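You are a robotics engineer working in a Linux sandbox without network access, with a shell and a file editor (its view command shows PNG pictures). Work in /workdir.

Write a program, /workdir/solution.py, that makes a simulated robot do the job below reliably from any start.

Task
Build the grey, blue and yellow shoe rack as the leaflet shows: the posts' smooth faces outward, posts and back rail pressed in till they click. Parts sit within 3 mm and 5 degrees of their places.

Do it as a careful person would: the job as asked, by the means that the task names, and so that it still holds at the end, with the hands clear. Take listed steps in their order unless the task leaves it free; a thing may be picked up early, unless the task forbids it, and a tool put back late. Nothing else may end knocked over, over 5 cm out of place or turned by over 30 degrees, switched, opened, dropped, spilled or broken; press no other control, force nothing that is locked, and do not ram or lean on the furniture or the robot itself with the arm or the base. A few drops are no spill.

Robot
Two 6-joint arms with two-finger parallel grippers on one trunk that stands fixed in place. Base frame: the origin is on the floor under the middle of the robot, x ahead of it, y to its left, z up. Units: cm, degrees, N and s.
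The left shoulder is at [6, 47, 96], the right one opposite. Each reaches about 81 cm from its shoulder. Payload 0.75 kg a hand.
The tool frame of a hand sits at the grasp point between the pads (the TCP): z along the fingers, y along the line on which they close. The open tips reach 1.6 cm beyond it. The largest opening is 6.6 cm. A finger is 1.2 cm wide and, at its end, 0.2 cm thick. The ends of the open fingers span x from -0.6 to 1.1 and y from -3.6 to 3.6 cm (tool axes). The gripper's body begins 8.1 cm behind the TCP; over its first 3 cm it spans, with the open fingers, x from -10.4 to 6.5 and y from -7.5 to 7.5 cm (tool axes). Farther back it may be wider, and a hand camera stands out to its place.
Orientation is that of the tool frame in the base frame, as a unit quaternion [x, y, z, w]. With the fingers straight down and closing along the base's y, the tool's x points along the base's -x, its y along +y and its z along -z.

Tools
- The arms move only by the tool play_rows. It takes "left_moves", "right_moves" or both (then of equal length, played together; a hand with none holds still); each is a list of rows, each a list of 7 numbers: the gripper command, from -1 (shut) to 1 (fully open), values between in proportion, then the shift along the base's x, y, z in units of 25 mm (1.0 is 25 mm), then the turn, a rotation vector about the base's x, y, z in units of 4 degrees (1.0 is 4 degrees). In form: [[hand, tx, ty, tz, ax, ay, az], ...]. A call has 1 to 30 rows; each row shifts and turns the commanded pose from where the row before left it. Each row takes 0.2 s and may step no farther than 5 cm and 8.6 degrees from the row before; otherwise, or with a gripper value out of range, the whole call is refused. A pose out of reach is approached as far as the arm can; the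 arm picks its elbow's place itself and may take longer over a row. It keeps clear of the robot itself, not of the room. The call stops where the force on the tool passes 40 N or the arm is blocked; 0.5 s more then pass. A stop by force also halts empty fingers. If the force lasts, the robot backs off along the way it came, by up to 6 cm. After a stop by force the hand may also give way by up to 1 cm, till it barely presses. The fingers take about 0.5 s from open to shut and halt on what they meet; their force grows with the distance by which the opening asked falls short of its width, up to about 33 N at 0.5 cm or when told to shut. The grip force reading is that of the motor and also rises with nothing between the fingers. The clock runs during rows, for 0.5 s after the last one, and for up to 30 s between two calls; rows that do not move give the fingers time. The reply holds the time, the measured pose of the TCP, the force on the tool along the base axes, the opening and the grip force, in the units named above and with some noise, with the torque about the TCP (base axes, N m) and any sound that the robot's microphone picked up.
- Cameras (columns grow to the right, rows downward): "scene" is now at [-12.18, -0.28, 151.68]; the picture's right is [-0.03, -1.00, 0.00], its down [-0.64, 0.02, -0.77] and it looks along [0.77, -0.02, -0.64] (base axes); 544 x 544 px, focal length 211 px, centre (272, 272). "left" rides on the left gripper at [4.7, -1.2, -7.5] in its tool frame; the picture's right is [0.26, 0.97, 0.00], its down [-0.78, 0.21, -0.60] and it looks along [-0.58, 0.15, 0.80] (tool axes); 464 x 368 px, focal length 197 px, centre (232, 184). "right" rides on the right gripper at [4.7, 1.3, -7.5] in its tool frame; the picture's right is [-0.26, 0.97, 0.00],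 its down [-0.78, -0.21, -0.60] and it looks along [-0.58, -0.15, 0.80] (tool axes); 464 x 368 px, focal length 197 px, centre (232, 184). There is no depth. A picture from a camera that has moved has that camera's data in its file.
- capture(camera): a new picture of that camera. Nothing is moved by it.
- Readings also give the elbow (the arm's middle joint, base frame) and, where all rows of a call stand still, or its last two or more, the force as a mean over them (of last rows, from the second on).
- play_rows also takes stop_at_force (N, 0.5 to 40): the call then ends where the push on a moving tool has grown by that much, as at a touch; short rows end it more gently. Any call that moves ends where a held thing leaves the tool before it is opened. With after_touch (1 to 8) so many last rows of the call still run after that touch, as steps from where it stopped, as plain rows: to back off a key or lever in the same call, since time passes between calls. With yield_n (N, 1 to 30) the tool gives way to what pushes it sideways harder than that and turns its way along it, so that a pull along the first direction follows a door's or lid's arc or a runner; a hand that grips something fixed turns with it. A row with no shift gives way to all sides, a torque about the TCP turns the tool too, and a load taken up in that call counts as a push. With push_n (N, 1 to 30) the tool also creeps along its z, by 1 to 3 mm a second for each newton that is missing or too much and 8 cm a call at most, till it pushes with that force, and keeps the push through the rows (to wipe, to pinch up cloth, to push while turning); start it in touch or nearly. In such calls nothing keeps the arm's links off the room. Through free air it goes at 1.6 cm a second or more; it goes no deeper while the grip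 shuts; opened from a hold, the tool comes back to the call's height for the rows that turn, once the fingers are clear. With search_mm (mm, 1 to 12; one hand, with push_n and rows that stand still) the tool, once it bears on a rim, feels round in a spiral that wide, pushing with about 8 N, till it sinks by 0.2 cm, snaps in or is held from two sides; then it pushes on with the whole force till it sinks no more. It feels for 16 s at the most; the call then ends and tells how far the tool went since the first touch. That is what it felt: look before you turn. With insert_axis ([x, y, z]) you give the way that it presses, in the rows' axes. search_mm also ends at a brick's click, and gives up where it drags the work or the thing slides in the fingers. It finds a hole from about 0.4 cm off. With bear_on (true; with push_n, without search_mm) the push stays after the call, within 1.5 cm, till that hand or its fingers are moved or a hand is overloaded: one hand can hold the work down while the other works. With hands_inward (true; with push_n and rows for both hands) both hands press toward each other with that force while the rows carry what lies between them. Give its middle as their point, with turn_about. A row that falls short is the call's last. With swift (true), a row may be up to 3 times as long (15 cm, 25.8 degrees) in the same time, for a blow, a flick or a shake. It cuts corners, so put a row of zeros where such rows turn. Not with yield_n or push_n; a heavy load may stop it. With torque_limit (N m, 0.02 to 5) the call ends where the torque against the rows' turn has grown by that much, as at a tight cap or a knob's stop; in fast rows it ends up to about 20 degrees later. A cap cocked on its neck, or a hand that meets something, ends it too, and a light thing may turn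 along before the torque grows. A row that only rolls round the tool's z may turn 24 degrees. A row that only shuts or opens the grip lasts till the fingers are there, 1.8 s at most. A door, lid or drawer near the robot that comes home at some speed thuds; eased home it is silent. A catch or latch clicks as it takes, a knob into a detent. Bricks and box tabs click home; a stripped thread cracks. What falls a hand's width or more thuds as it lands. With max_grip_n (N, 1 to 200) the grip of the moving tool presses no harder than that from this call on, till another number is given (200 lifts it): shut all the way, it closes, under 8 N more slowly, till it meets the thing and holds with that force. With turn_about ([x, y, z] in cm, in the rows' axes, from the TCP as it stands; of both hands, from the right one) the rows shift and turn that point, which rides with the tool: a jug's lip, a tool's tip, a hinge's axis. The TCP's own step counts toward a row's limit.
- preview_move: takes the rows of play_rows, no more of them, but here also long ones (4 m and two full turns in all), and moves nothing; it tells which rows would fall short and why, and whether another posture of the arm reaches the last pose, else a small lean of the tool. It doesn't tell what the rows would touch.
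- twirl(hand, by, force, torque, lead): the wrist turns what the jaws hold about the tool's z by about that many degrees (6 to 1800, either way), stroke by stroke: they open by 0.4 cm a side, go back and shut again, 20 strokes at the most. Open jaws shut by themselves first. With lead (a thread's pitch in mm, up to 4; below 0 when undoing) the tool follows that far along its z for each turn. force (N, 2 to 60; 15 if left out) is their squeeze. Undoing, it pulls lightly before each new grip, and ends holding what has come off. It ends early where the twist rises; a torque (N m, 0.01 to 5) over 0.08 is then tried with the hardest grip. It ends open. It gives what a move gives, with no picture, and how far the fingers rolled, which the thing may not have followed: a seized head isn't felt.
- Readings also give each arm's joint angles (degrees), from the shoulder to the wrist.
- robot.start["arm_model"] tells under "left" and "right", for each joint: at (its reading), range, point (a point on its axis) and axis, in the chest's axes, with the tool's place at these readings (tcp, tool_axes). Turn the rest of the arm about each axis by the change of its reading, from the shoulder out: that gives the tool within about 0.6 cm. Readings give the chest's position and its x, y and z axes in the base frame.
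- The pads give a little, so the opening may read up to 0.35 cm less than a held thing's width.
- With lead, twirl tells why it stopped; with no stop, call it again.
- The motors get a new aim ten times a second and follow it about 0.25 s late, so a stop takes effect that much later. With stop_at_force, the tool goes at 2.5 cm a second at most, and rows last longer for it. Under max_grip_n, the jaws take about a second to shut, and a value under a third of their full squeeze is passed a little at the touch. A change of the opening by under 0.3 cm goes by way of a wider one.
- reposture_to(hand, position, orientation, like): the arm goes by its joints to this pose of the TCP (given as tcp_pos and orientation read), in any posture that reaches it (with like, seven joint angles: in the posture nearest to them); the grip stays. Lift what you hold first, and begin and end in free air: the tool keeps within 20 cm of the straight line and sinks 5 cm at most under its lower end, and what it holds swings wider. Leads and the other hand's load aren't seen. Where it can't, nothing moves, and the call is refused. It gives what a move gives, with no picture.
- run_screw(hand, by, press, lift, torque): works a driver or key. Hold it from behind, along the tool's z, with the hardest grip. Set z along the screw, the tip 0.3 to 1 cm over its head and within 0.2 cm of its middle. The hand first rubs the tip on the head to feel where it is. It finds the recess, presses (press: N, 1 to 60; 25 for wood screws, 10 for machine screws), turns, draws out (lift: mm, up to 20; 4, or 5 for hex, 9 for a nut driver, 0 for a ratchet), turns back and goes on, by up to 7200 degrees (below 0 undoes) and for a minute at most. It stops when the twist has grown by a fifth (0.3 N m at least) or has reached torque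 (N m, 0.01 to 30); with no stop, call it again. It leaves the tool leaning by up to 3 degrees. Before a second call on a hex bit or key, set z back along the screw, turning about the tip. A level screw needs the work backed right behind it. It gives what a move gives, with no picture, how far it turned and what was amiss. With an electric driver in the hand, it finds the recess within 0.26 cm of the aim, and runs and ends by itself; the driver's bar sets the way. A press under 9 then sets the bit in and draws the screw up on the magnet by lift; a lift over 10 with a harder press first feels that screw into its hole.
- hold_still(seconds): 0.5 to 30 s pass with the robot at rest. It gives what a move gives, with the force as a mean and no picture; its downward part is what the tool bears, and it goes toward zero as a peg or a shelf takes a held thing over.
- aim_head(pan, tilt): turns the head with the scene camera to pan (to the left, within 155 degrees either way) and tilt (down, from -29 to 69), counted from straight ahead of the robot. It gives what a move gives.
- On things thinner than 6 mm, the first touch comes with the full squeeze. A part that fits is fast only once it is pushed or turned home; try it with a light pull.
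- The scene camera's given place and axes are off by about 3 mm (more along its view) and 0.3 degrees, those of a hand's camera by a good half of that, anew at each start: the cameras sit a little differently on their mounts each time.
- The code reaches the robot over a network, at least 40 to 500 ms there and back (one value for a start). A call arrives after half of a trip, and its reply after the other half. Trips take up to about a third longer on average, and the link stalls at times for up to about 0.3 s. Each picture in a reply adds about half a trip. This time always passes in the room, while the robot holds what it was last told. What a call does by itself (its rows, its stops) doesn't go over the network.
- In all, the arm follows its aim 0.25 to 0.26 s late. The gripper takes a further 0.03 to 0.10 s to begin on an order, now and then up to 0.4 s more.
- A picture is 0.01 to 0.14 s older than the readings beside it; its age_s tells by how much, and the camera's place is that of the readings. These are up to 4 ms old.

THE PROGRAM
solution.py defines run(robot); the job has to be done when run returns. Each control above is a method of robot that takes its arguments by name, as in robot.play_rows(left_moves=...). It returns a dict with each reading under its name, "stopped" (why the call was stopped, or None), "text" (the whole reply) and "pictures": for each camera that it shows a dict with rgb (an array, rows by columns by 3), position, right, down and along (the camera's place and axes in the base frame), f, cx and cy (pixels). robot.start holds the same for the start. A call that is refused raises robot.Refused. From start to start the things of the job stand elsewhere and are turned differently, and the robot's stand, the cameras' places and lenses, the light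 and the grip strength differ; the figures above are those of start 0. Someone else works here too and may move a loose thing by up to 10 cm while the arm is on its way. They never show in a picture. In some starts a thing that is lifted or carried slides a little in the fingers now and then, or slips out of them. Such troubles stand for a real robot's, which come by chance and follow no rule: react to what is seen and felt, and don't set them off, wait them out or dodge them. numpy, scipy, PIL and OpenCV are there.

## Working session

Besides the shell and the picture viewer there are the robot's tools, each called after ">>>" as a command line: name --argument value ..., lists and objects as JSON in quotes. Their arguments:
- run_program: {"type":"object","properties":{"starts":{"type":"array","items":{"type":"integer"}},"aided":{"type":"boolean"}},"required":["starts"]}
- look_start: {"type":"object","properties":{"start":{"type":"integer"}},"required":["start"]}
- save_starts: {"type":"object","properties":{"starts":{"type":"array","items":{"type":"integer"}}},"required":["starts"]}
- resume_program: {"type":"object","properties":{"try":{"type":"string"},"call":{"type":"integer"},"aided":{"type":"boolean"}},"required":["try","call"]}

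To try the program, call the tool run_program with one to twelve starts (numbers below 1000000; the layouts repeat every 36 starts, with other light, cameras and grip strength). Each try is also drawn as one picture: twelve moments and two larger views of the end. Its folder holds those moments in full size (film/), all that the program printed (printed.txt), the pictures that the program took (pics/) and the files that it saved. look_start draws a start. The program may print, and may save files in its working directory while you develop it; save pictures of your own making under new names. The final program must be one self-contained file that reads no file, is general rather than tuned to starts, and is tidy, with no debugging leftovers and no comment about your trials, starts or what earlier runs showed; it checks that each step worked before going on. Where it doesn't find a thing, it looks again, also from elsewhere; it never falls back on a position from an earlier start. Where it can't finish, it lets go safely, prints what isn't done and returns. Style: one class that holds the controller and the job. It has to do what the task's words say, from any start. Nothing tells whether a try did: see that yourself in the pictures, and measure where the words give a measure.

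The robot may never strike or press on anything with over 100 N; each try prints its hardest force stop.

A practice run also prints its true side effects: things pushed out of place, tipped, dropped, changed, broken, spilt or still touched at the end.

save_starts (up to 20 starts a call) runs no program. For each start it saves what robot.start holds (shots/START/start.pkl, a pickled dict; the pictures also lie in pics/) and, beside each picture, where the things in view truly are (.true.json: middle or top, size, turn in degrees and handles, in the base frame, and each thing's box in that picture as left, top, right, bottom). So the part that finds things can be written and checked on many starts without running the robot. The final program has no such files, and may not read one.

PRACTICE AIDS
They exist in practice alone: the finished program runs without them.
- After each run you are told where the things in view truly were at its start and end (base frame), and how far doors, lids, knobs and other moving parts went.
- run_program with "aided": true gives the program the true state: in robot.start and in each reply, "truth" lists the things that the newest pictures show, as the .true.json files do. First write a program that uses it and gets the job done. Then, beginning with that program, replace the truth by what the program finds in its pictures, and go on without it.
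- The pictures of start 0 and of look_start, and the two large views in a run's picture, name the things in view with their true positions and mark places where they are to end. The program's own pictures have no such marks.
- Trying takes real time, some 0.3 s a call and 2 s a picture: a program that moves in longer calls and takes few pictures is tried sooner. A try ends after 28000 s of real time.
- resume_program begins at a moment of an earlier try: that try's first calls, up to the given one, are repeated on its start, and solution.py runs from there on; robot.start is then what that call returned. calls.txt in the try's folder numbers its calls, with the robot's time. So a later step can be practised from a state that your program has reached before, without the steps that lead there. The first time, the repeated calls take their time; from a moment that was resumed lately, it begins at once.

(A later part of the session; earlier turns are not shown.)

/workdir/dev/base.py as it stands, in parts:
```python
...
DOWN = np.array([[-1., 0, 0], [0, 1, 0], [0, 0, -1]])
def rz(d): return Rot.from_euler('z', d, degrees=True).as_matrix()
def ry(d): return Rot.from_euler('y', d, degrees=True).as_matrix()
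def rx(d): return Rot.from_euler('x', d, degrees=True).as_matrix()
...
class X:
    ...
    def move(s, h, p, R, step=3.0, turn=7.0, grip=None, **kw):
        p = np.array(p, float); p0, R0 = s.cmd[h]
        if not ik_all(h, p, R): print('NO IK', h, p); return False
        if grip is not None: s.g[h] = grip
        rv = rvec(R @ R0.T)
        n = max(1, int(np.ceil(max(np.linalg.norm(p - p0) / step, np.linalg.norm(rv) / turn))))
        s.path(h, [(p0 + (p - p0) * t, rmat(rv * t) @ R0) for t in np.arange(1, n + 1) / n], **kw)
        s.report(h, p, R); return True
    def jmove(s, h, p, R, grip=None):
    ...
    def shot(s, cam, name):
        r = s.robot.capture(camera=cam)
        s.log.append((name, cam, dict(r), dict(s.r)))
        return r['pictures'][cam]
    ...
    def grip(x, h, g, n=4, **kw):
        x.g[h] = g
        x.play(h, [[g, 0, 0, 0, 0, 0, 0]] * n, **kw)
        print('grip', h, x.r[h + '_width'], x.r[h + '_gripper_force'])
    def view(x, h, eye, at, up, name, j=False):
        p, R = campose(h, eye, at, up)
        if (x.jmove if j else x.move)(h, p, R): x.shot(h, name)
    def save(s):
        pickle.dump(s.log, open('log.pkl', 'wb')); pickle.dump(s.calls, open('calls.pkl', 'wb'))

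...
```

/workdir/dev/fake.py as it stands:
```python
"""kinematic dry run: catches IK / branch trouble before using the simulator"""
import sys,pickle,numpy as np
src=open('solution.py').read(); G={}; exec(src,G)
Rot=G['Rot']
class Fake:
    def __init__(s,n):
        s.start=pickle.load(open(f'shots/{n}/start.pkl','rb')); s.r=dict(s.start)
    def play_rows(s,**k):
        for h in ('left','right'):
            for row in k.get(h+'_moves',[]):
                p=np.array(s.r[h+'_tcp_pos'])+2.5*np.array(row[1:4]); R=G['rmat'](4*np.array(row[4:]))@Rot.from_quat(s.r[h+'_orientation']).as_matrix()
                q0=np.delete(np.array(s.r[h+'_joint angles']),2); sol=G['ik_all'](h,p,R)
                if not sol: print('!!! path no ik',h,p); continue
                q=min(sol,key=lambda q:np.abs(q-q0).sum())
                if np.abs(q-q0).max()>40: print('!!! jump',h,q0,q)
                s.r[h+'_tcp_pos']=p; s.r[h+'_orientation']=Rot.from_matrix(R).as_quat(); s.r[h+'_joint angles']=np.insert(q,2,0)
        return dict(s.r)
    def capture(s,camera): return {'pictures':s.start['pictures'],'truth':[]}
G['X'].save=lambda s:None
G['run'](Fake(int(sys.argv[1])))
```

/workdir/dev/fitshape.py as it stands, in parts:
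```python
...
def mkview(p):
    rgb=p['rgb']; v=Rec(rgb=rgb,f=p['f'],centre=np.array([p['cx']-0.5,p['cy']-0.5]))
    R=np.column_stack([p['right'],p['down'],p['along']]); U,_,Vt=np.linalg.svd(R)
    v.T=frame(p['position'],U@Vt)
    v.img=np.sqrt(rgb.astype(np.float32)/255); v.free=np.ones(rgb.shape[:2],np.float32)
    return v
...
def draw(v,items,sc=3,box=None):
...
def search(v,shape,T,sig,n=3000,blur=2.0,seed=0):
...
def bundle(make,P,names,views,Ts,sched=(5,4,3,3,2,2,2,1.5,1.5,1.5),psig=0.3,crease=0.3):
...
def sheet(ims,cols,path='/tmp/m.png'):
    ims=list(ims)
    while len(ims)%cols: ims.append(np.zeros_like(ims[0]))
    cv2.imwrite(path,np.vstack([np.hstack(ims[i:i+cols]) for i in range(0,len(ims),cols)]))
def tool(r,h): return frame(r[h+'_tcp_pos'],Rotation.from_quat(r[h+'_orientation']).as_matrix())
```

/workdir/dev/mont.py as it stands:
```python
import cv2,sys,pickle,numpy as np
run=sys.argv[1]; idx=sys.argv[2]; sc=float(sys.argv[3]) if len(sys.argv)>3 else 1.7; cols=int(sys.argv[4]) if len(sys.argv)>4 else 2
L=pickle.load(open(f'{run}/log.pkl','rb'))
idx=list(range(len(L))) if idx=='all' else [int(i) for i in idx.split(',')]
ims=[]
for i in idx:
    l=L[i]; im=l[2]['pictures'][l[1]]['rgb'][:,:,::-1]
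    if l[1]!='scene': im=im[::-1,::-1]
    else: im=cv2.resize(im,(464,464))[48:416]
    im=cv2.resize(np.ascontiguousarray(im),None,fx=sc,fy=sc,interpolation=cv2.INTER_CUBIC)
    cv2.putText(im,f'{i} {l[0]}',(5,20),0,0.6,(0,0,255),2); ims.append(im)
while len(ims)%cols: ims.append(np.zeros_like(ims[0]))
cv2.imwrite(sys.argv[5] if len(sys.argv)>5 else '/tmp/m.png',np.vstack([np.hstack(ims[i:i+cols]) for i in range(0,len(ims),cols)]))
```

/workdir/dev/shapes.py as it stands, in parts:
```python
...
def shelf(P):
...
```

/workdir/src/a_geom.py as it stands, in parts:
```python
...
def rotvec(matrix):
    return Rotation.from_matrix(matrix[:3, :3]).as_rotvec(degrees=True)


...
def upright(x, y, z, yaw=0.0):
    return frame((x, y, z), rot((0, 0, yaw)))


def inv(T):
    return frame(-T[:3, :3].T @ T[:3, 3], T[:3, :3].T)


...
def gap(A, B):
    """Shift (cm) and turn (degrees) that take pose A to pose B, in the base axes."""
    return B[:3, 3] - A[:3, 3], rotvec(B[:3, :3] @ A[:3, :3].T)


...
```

```bash
cd /workdir; cat > /tmp/a6.py <<'E'
exec(open('dev/fitshape.py').read())
np.set_printoptions(precision=2,suppress=True,linewidth=200,sign=' ',floatmode='fixed')
C=pickle.load(open('runs/012_start34/calls.pkl','rb'))
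r0=C[4][1]
for a,r in C[4:]:
    print(r['time_s'],np.array(r['left_tcp_pos'])-r0['left_tcp_pos'],gap(tool(r0,'left'),tool(r,'left'))[1],np.delete(np.array(r['left_joint angles'])-r0['left_joint angles'],2),'|',gap(tool(r0,'right'),tool(r,'right'))[1][:2],np.array(r['right_tcp_pos'])-r0['right_tcp_pos'])
L=pickle.load(open('runs/012_start34/log.pkl','rb'))
P=pickle.load(open('/tmp/fit_sh.pkl','rb'))[0]; S=shelf(P)
W=upright(44.1,5.2,76.6,-92)
for h in ('left','right'):
  ims=[]
  for l in L:
    if l[1]!=h: continue
    v=mkview(l[2]['pictures'][l[1]]); T=inv(v.T)@W
    dark=(v.rgb.max(2)<60).astype(np.uint8); dark=cv2.morphologyEx(dark,cv2.MORPH_OPEN,np.ones((17,17),np.uint8))
    v.free=1-cv2.dilate(dark,np.ones((7,7),np.uint8)).astype(np.float32)
    T=search(v,S,T,np.array([1.0,1.0,0.7,2,2,2]),8000); Ts=[T]
    import io,contextlib
    with contextlib.redirect_stdout(io.StringIO()): bundle(shelf,P,[],[v],Ts,sched=(6,5,4,3,2,2,2))
    Tt=tool(l[3],h); E=(W@inv(Ts[0]))@inv(v.T)
    print(h,l[0],'true-read at tcp',*gap(Tt,E@Tt),'cam in tool',(inv(Tt)@v.T)[:3,3],rotvec(inv(Tt)@v.T))
    ims.append(draw(v,[(S,Ts[0])],1))
  sheet(ims[:3],3,'/tmp/m_%s.png'%h)
E
python3 /tmp/a6.py
```

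```text
8.3 [ 0.00  0.00  0.00] [ 0.00  0.00  0.00] [ 0.00  0.00  0.00  0.00  0.00  0.00] | [ 0.00  0.00] [ 0.00  0.00  0.00]
9.0 [-0.15  0.05  0.00] [ 0.14  0.45  0.09] [ 0.00  0.00  0.00  0.20  0.40  0.00] | [ 0.05  0.32] [-0.09  0.01  0.01]
10.0 [-0.37 -0.02 -0.08] [ 0.07  0.77  0.14] [ 0.20  0.00  0.20  0.50  0.40  0.20] | [-0.02  0.83] [-0.44  0.12  0.00]
10.8 [-0.67 -0.01 -0.22] [ 0.28  1.31  0.24] [ 0.40  0.00  0.50  0.70  0.70  0.40] | [ 0.12  1.21] [-0.63  0.20  0.02]
11.7 [-1.07 -0.04 -0.48] [ 0.49  1.86  0.39] [ 0.60  0.00  1.00  1.00  0.70  0.70] | [-0.21  1.68] [-0.98  0.22 -0.19]
12.4 [-1.39  0.00 -0.70] [ 0.93  2.80  0.64] [ 0.80  0.30  1.00  1.20  1.40  1.00] | [-0.80  2.52] [-1.40  0.28 -0.53]
13.3 [-1.86 -0.09 -0.96] [ 1.18  3.19  0.64] [ 1.30  0.30  1.50  1.40  1.40  1.30] | [-0.97  2.96] [-1.83  0.30 -0.91]
14.2 [-2.18 -0.09 -1.17] [ 1.58  4.02  0.63] [ 1.50  0.50  1.60  1.60  1.80  1.60] | [-1.63  3.90] [-2.09  0.26 -1.23]
15.2 [-2.59 -0.01 -1.51] [ 2.34  5.03  0.80] [ 1.70  0.90  1.70  1.90  2.60  1.70] | [-2.12  4.40] [-2.68  0.42 -1.61]
16.0 [-2.84 -0.07 -1.71] [ 2.18  5.40  0.78] [ 1.90  0.90  2.20  2.20  2.30  1.80] | [-2.29  4.84] [-2.83  0.40 -1.82]
16.9 [-3.18 -0.17 -2.00] [ 2.66  6.18  1.04] [ 2.20  1.30  2.20  2.40  2.70  2.30] | [-2.76  5.49] [-3.15  0.40 -2.12]
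17.7 [-3.57 -0.30 -2.22] [ 2.94  6.42  1.14] [ 2.70  1.40  2.50  2.50  2.70  2.90] | [-3.38  6.18] [-3.57  0.42 -2.48]
18.4 [-3.93 -0.13 -2.56] [ 3.42  7.19  1.30] [ 2.80  1.60  2.90  2.70  3.00  3.00] | [-3.75  6.90] [-3.95  0.38 -2.81]
19.4 [-3.99 -0.17 -2.58] [ 3.29  7.41  1.29] [ 2.80  1.70  2.90  2.90  3.10  3.00] | [-3.77  6.74] [-3.91  0.43 -2.93]
20.1 [-3.82 -0.17 -2.57] [ 3.41  6.93  0.98] [ 2.80  1.70  2.90  2.50  2.70  2.80] | [-3.89  6.51] [-3.81  0.35 -2.93]
20.9 [-3.61 -0.19 -2.51] [ 3.17  6.54  0.89] [ 2.60  1.70  2.70  2.40  2.50  2.60] | [-3.47  6.11] [-3.48  0.35 -2.95]
21.8 [-3.25 -0.13 -2.45] [ 2.92  6.16  0.89] [ 2.30  1.70  2.60  2.30  2.20  2.30] | [-3.46  5.70] [-3.16  0.28 -2.79]
22.7 [-3.00 -0.17 -2.20] [ 2.71  5.61  0.79] [ 2.20  1.50  2.30  2.10  2.10  2.20] | [-3.16  5.06] [-2.76  0.21 -2.74]
23.4 [-2.70 -0.08 -1.93] [ 2.55  4.89  0.23] [ 2.00  1.20  2.10  1.60  2.00  1.60] | [-2.35  4.52] [-2.34  0.26 -2.38]
24.4 [-2.27 -0.15 -1.74] [ 2.07  4.12  0.14] [ 1.70  1.20  1.80  1.40  1.40  1.30] | [-2.43  4.04] [-2.09  0.26 -2.25]
25.1 [-1.96 -0.25 -1.43] [ 1.76  3.63  0.14] [ 1.60  1.10  1.30  1.20  1.50  1.30] | [-1.88  3.44] [-1.70  0.23 -1.74]
25.9 [-1.65 -0.25 -1.20] [ 1.62  2.77 -0.01] [ 1.50  0.90  1.10  0.80  1.10  1.20] | [-1.32  2.86] [-1.36  0.25 -1.37]
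26.8 [-1.19 -0.26 -0.72] [ 0.75  1.83 -0.01] [ 1.10  0.30  1.00  0.70  0.50  0.70] | [-1.18  2.26] [-0.95  0.16 -1.07]
27.6 [-0.76 -0.03 -0.44] [ 0.51  1.44 -0.01] [ 0.50  0.10  0.70  0.70  0.60  0.10] | [-0.71  1.60] [-0.65  0.14 -0.75]
28.4 [-0.57  0.09 -0.16] [ 0.31  0.89 -0.33] [ 0.30 -0.20  0.60  0.40  0.40 -0.20] | [ 0.11  0.64] [-0.22  0.19 -0.23]
37.6 [-2.61  0.03 -2.07] [ 2.57  5.16  0.70] [ 1.70  1.40  2.20  1.80  1.90  1.80] | [-2.79  4.76] [-2.40  0.18 -2.32]
47.0 [-1.84  0.10 -0.87] [ 0.99  3.31  0.63] [ 1.00  0.00  1.70  1.60  1.40  1.10] | [-1.27  3.17] [-1.52  0.32 -0.88]
57.6 [-2.41 -0.16 -1.46] [ 1.80  4.15  0.38] [ 1.80  0.60  2.00  1.60  1.60  1.60] | [-2.04  3.89] [-1.96  0.13 -1.76]
62.7 [-2.21 -0.08 -1.69] [ 1.74  4.05  0.29] [ 1.50  0.90  2.10  1.50  1.10  1.30] | [-1.68  3.58] [-2.08  0.27 -1.42]
65.5 [-2.18 -0.10 -1.51] [ 1.83  3.99  0.55] [ 1.60  0.90  1.80  1.40  1.50  1.60] | [-1.82  3.77] [-2.14  0.37 -1.23]
70.4 [-2.38 -0.11 -1.59] [ 1.93  4.34  0.29] [ 1.70  0.90  1.90  1.70  1.70  1.30] | [-1.82  3.77] [-2.16  0.36 -1.55]
left loop true-read at tcp [-0.14 -0.26  0.17] [-1.56 -0.25 -0.24] cam in tool [ 4.73 -1.38 -7.61] [-31.17 -24.01  72.46]
left loop true-read at tcp [-0.19 -0.27  0.12] [-1.71 -0.34 -0.14] cam in tool [ 4.73 -1.35 -7.60] [-30.96 -24.09  72.46]
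left loop true-read at tcp [-0.26 -0.29  0.09] [-1.70 -0.26 -0.05] cam in tool [ 4.73 -1.36 -7.59] [-31.22 -24.03  72.44]
left loop true-read at tcp [-0.35 -0.24 -0.07] [-1.98 -0.46  0.08] cam in tool [ 4.73 -1.39 -7.62] [-31.08 -24.11  72.51]
left loop true-read at tcp [-0.33 -0.22 -0.02] [-1.94 -0.42  0.02] cam in tool [ 4.72 -1.36 -7.62] [-31.10 -24.04  72.44]
left loop true-read at tcp [-0.24 -0.23  0.02] [-1.77 -0.31 -0.12] cam in tool [ 4.73 -1.36 -7.65] [-31.13 -24.01  72.51]
left loop true-read at tcp [-0.27 -0.21  0.00] [-1.79 -0.50 -0.31] cam in tool [ 4.72 -1.35 -7.60] [-31.17 -24.14  72.41]
left loop true-read at tcp [-0.11 -0.21  0.18] [-1.56 -0.19 -0.34] cam in tool [ 4.70 -1.36 -7.64] [-31.17 -24.03  72.47]
left from1 true-read at tcp [-0.28 -0.24 -0.03] [-1.86 -0.42 -0.11] cam in tool [ 4.75 -1.35 -7.63] [-31.18 -24.07  72.48]
left from-1 true-read at tcp [-0.16 -0.27  0.10] [-1.78 -0.34 -0.14] cam in tool [ 4.74 -1.41 -7.61] [-31.07 -23.94  72.39]
left dither1 1 true-read at tcp [-0.29 -0.23 -0.08] [-2.04 -0.59 -0.05] cam in tool [ 4.76 -1.39 -7.63] [-31.09 -24.00  72.43]
left dither-1 1 true-read at tcp [-0.23 -0.25  0.08] [-1.70 -0.36 -0.17] cam in tool [ 4.73 -1.37 -7.61] [-31.12 -24.02  72.44]
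right loop true-read at tcp [-0.29  0.14  0.22] [-0.18 -1.24  0.67] cam in tool [ 4.66  1.18 -7.56] [-25.49 -33.32 100.75]
right loop true-read at tcp [-0.25  0.17  0.28] [-0.24 -1.15  0.68] cam in tool [ 4.68  1.17 -7.57] [-25.60 -33.22 100.92]
right loop true-read at tcp [-0.23  0.14  0.28] [-0.27 -1.08  0.71] cam in tool [ 4.68  1.19 -7.59] [-25.60 -33.32 100.77]
right loop true-read at tcp [-0.01  0.05  0.11] [ 0.12 -0.89  0.81] cam in tool [ 4.64  1.15 -7.57] [-25.47 -33.24 100.87]
right loop true-read at tcp [-0.02  0.07  0.10] [ 0.12 -0.90  0.73] cam in tool [ 4.69  1.11 -7.57] [-25.62 -33.34 100.87]
right loop true-read at tcp [-0.28  0.15  0.31] [-0.27 -1.14  0.69] cam in tool [ 4.63  1.16 -7.56] [-25.56 -33.39 100.87]
right loop true-read at tcp [-0.27  0.15  0.26] [-0.23 -1.16  0.68] cam in tool [ 4.66  1.16 -7.58] [-25.49 -33.38 100.83]
right loop true-read at tcp [-0.07  0.09  0.09] [ 0.05 -1.03  0.77] cam in tool [ 4.66  1.16 -7.57] [-25.59 -33.42 100.83]
right from1 true-read at tcp [-0.27  0.14  0.32] [-0.32 -1.10  0.69] cam in tool [ 4.63  1.10 -7.58] [-25.68 -33.56 100.71]
right from-1 true-read at tcp [-0.26  0.15  0.24] [-0.22 -1.19  0.68] cam in tool [ 4.65  1.19 -7.56] [-25.52 -33.37 100.88]
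right dither1 1 true-read at tcp [-0.29  0.12  0.23] [-0.19 -1.21  0.65] cam in tool [ 4.67  1.16 -7.58] [-25.69 -33.25 100.84]
right dither-1 1 true-read at tcp [-0.23  0.14  0.24] [-0.20 -1.16  0.67] cam in tool [ 4.67  1.20 -7.56] [-25.56 -33.38 100.80]
```

```bash
cd /workdir; cat dev/e4.py; python3 dev/mont.py runs/010_start5 0,2,4,6,9,12,15,18 1.0 4 /tmp/m.png
```

```text
def study(x, h, tag):
    o = 'left' if h == 'right' else 'right'
    sg = 1 if h == 'right' else -1
    T = np.array([40, -6 * sg, 108.]); u = np.array([0, sg, 0.]); c = T + 6.3 * u
    H = rx(90 * sg) @ DOWN
    x.jmove(h, T, H)
    d = np.array([1, 0, 0.])
    for roll in (90, 45, 0, -45, -90, -135, -180):
        R = H @ rz(roll * sg)
        x.move(h, T, R)
        x.view(o, c - 17 * d, c, u, tag + '%d' % roll, j=True)
        x.view(o, c - 10.5 * d + 6 * u, c + 6 * u, u, tag + '%d_low' % roll)
        x.view(o, c - 18 * d + 2 * u, c + 2 * u, u, tag + '%d_far' % roll)
    x.move(h, T, H @ rz(-90 * sg))
    e = T + 14 * u
    x.view(o, e + 12 * u - 8 * d, e, (0, 0, 1), tag + 'bottom', j=True)
    x.view(o, e + 11 * u, e, (0, 0, 1), tag + 'bottom', j=True)
    x.move(h, T, H)
    x.shot(o, tag + 'bottom')
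def run(robot):
    x = X(robot)
    if robot.start['left_tcp_pos'][1] < 9.5:
        R = rz(45) @ DOWN
        x.move('left', [20, 25, 112], DOWN)
        x.move('right', [34.9, -33.0, 100], R, grip=0.0)
        x.move('right', [34.9, -33.0, 89.0], R)
        x.grip('right', -1)
        x.move('right', [34.9, -33.0, 94], R, step=1)
        x.move('right', [34.9, -33.0, 110], R)
        x.move('right', [34.9, -20, 110], DOWN)
        study(x, 'right', 'cp')
    else:
        x.move('right', [20, -25, 112], DOWN)
        x.move('left', [35, 24.4, 100], DOWN, grip=0.0)
        x.move('left', [35, 24.4, 89], DOWN)
        x.grip('left', -1)
        x.move('left', [35, 24.4, 94], DOWN, step=1)
        x.move('left', [35, 20, 110], DOWN)
        study(x, 'left', 'sp')
    x.save()
```

View /tmp/m.png

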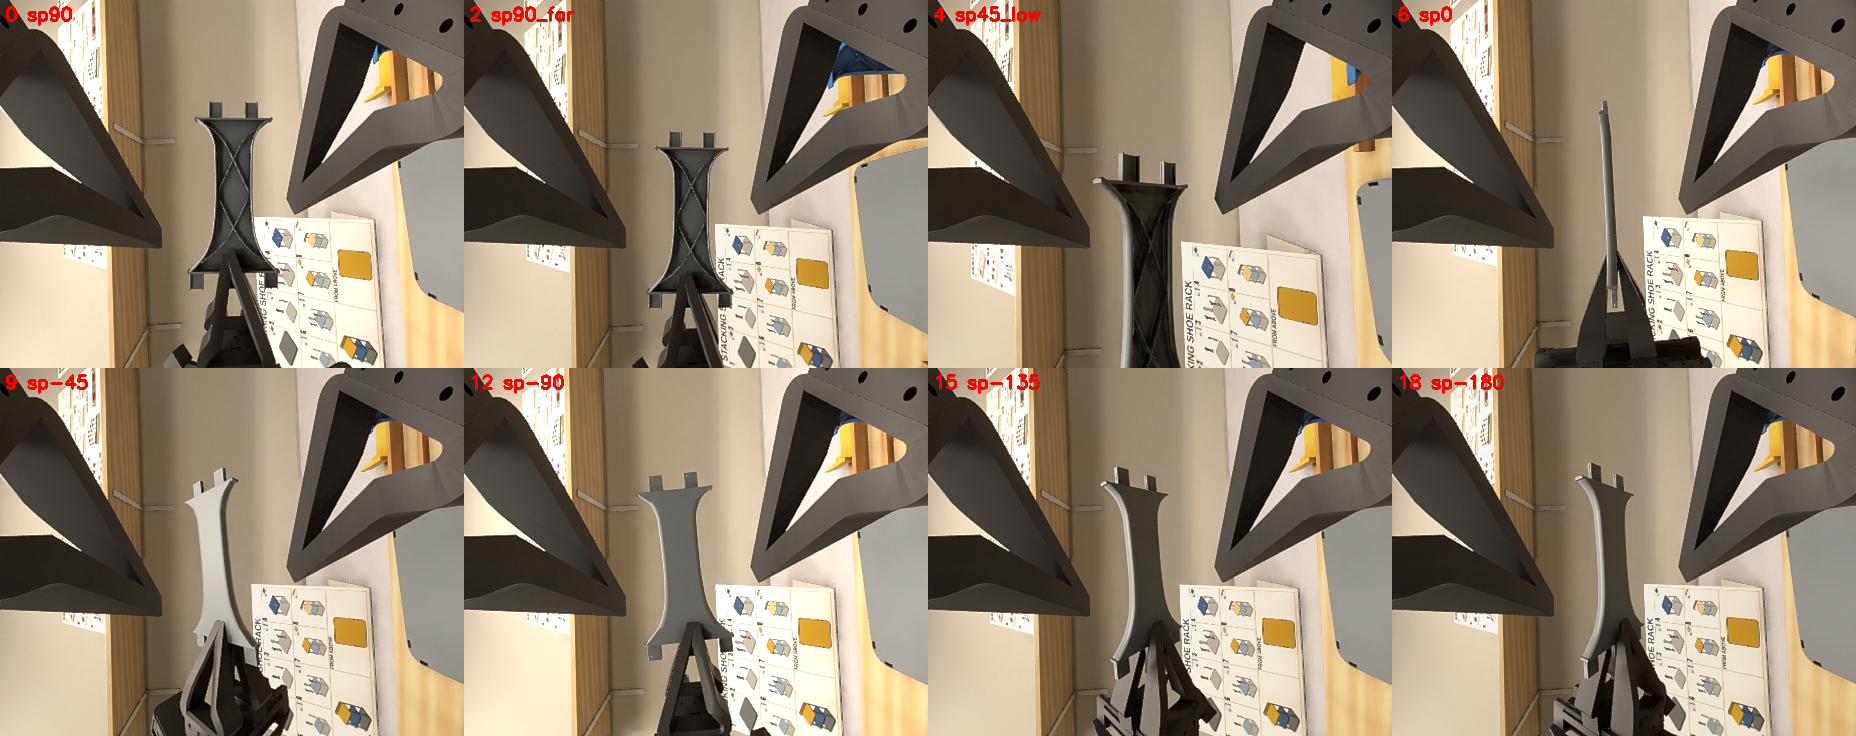

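```bash
cd /workdir; cat > dev/e6.py <<'E'
def run(robot):
    x = X(robot)
    x.report = lambda *a: None
    b = np.array([t for t in robot.start['truth'] if t['name'] == 'rack parts board'][0]['centre']); b[2] = 0
    for h, s in (('left', 1), ('right', -1)):
        p, R = x.cmd[h]
        x.move(h, p + [0, 0, 5], DOWN)
        x.jmove(h, [26, 40 * s, 112], DOWN)
    x.r = robot.aim_head(pan=0, tilt=50); x.shot('scene', 'scene')
    def at(h, d, pitch, az):
        R = rz(az) @ ry(-pitch) @ DOWN
        if x.jmove(h, b + d, R): x.shot(h, 'survey')
    at('right', [-12, -52, 110], 5, 0)
    at('right', [-16, -24, 109], 0, 10)
    at('right', [0, -28, 109], 15, 10)
    x.jmove('right', [26, -40, 112], DOWN)
    at('left', [-10, 28, 109], 5, -10)
    at('left', [-10, 4, 109], 20, -35)
    if abs(b[0] - 43.6) < 0.05 or abs(b[0] - 44.2) < 0.05:
        h, o, sg = ('left', 'right', -1) if abs(b[0] - 43.6) < 0.05 else ('right', 'left', 1)
        x.jmove('left', [26, 40, 112], DOWN)
        T = np.array([44, 2 * sg, 112.]); u = np.array([0, sg, 0.]); c = T - 7 * u
        H = rx(90 * sg) @ DOWN
        x.jmove(h, T, H)
        for g, rolls in ((1, (90, 45, 0, -45, -90, -180)), (-1, (-180, -90, 0))):
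            x.grip(h, g)
            for roll in rolls:
                x.move(h, T, H @ rz(roll * sg))
                x.view(o, c + [-24, 0, 0] + 5 * u, c, u, 'hand%d %d' % (g, roll), j=True)
        for g in (-1, -0.75, -0.4, 0, 0.4, 1):
            x.grip(h, g); x.shot(h, 'own')
    x.save()
E
cat dev/base.py dev/e6.py > solution.py; sed -i 's/^    def capture/    def aim_head(s,**k): return dict(s.r)\n    def capture/' dev/fake.py; cat >> dev/fake.py <<'E'
E
python3 - <<'E'
import re
s=open('/workdir/dev/fake.py').read()
s=s.replace("s.r=dict(s.start)","s.start['truth']=__import__('json').load(open(f'shots/{n}/pics/000_scene.true.json'))['things']; s.r=dict(s.start)")
open('/workdir/dev/fake.py','w').write(s)
E
for n in 0 3 11 17 22 34 35; do echo $n; python3 dev/fake.py $n | grep -v grip; done
```

```text
0
3
NO IK left [ 35.1  -7.5 109. ]
11
17
NO IK right [ 35.06   1.16 101.42]
!!! jump right [  37.37   26.97   78.57  101.56   54.21 -171.59] [ 37.37  26.97  78.57 -78.44 -54.21   1.48]
22
NO IK left [ 37.5  -7.8 109. ]
34
!!! jump left [  37.37   26.97   78.57  101.56   54.21 -171.59] [ 37.37  26.97  78.57 -78.44 -54.21   1.48]
35
NO IK left [ 45.5   2.  109. ]
```

```bash
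cd /workdir; sed -i 's/\[-10, 4, 109\], 20, -35/[-14, 12, 108], 25, -45/; s/-90, -180)), (-1, (-180, -90, 0))/-90, -150)), (-1, (-150, -90, 0))/; s/ or abs(b\[0\] - 44.2) < 0.05:/:/' dev/e6.py; cat dev/base.py dev/e6.py > solution.py; for n in `seq 0 35`; do [ -f shots/$n/start.pkl ] && python3 dev/fake.py $n | grep -v grip | sed "s/^/$n /"; done
```

```text
17 NO IK right [ 35.06   1.16 101.42]
33 NO IK right [ 35.05  -2.29 104.56]
```

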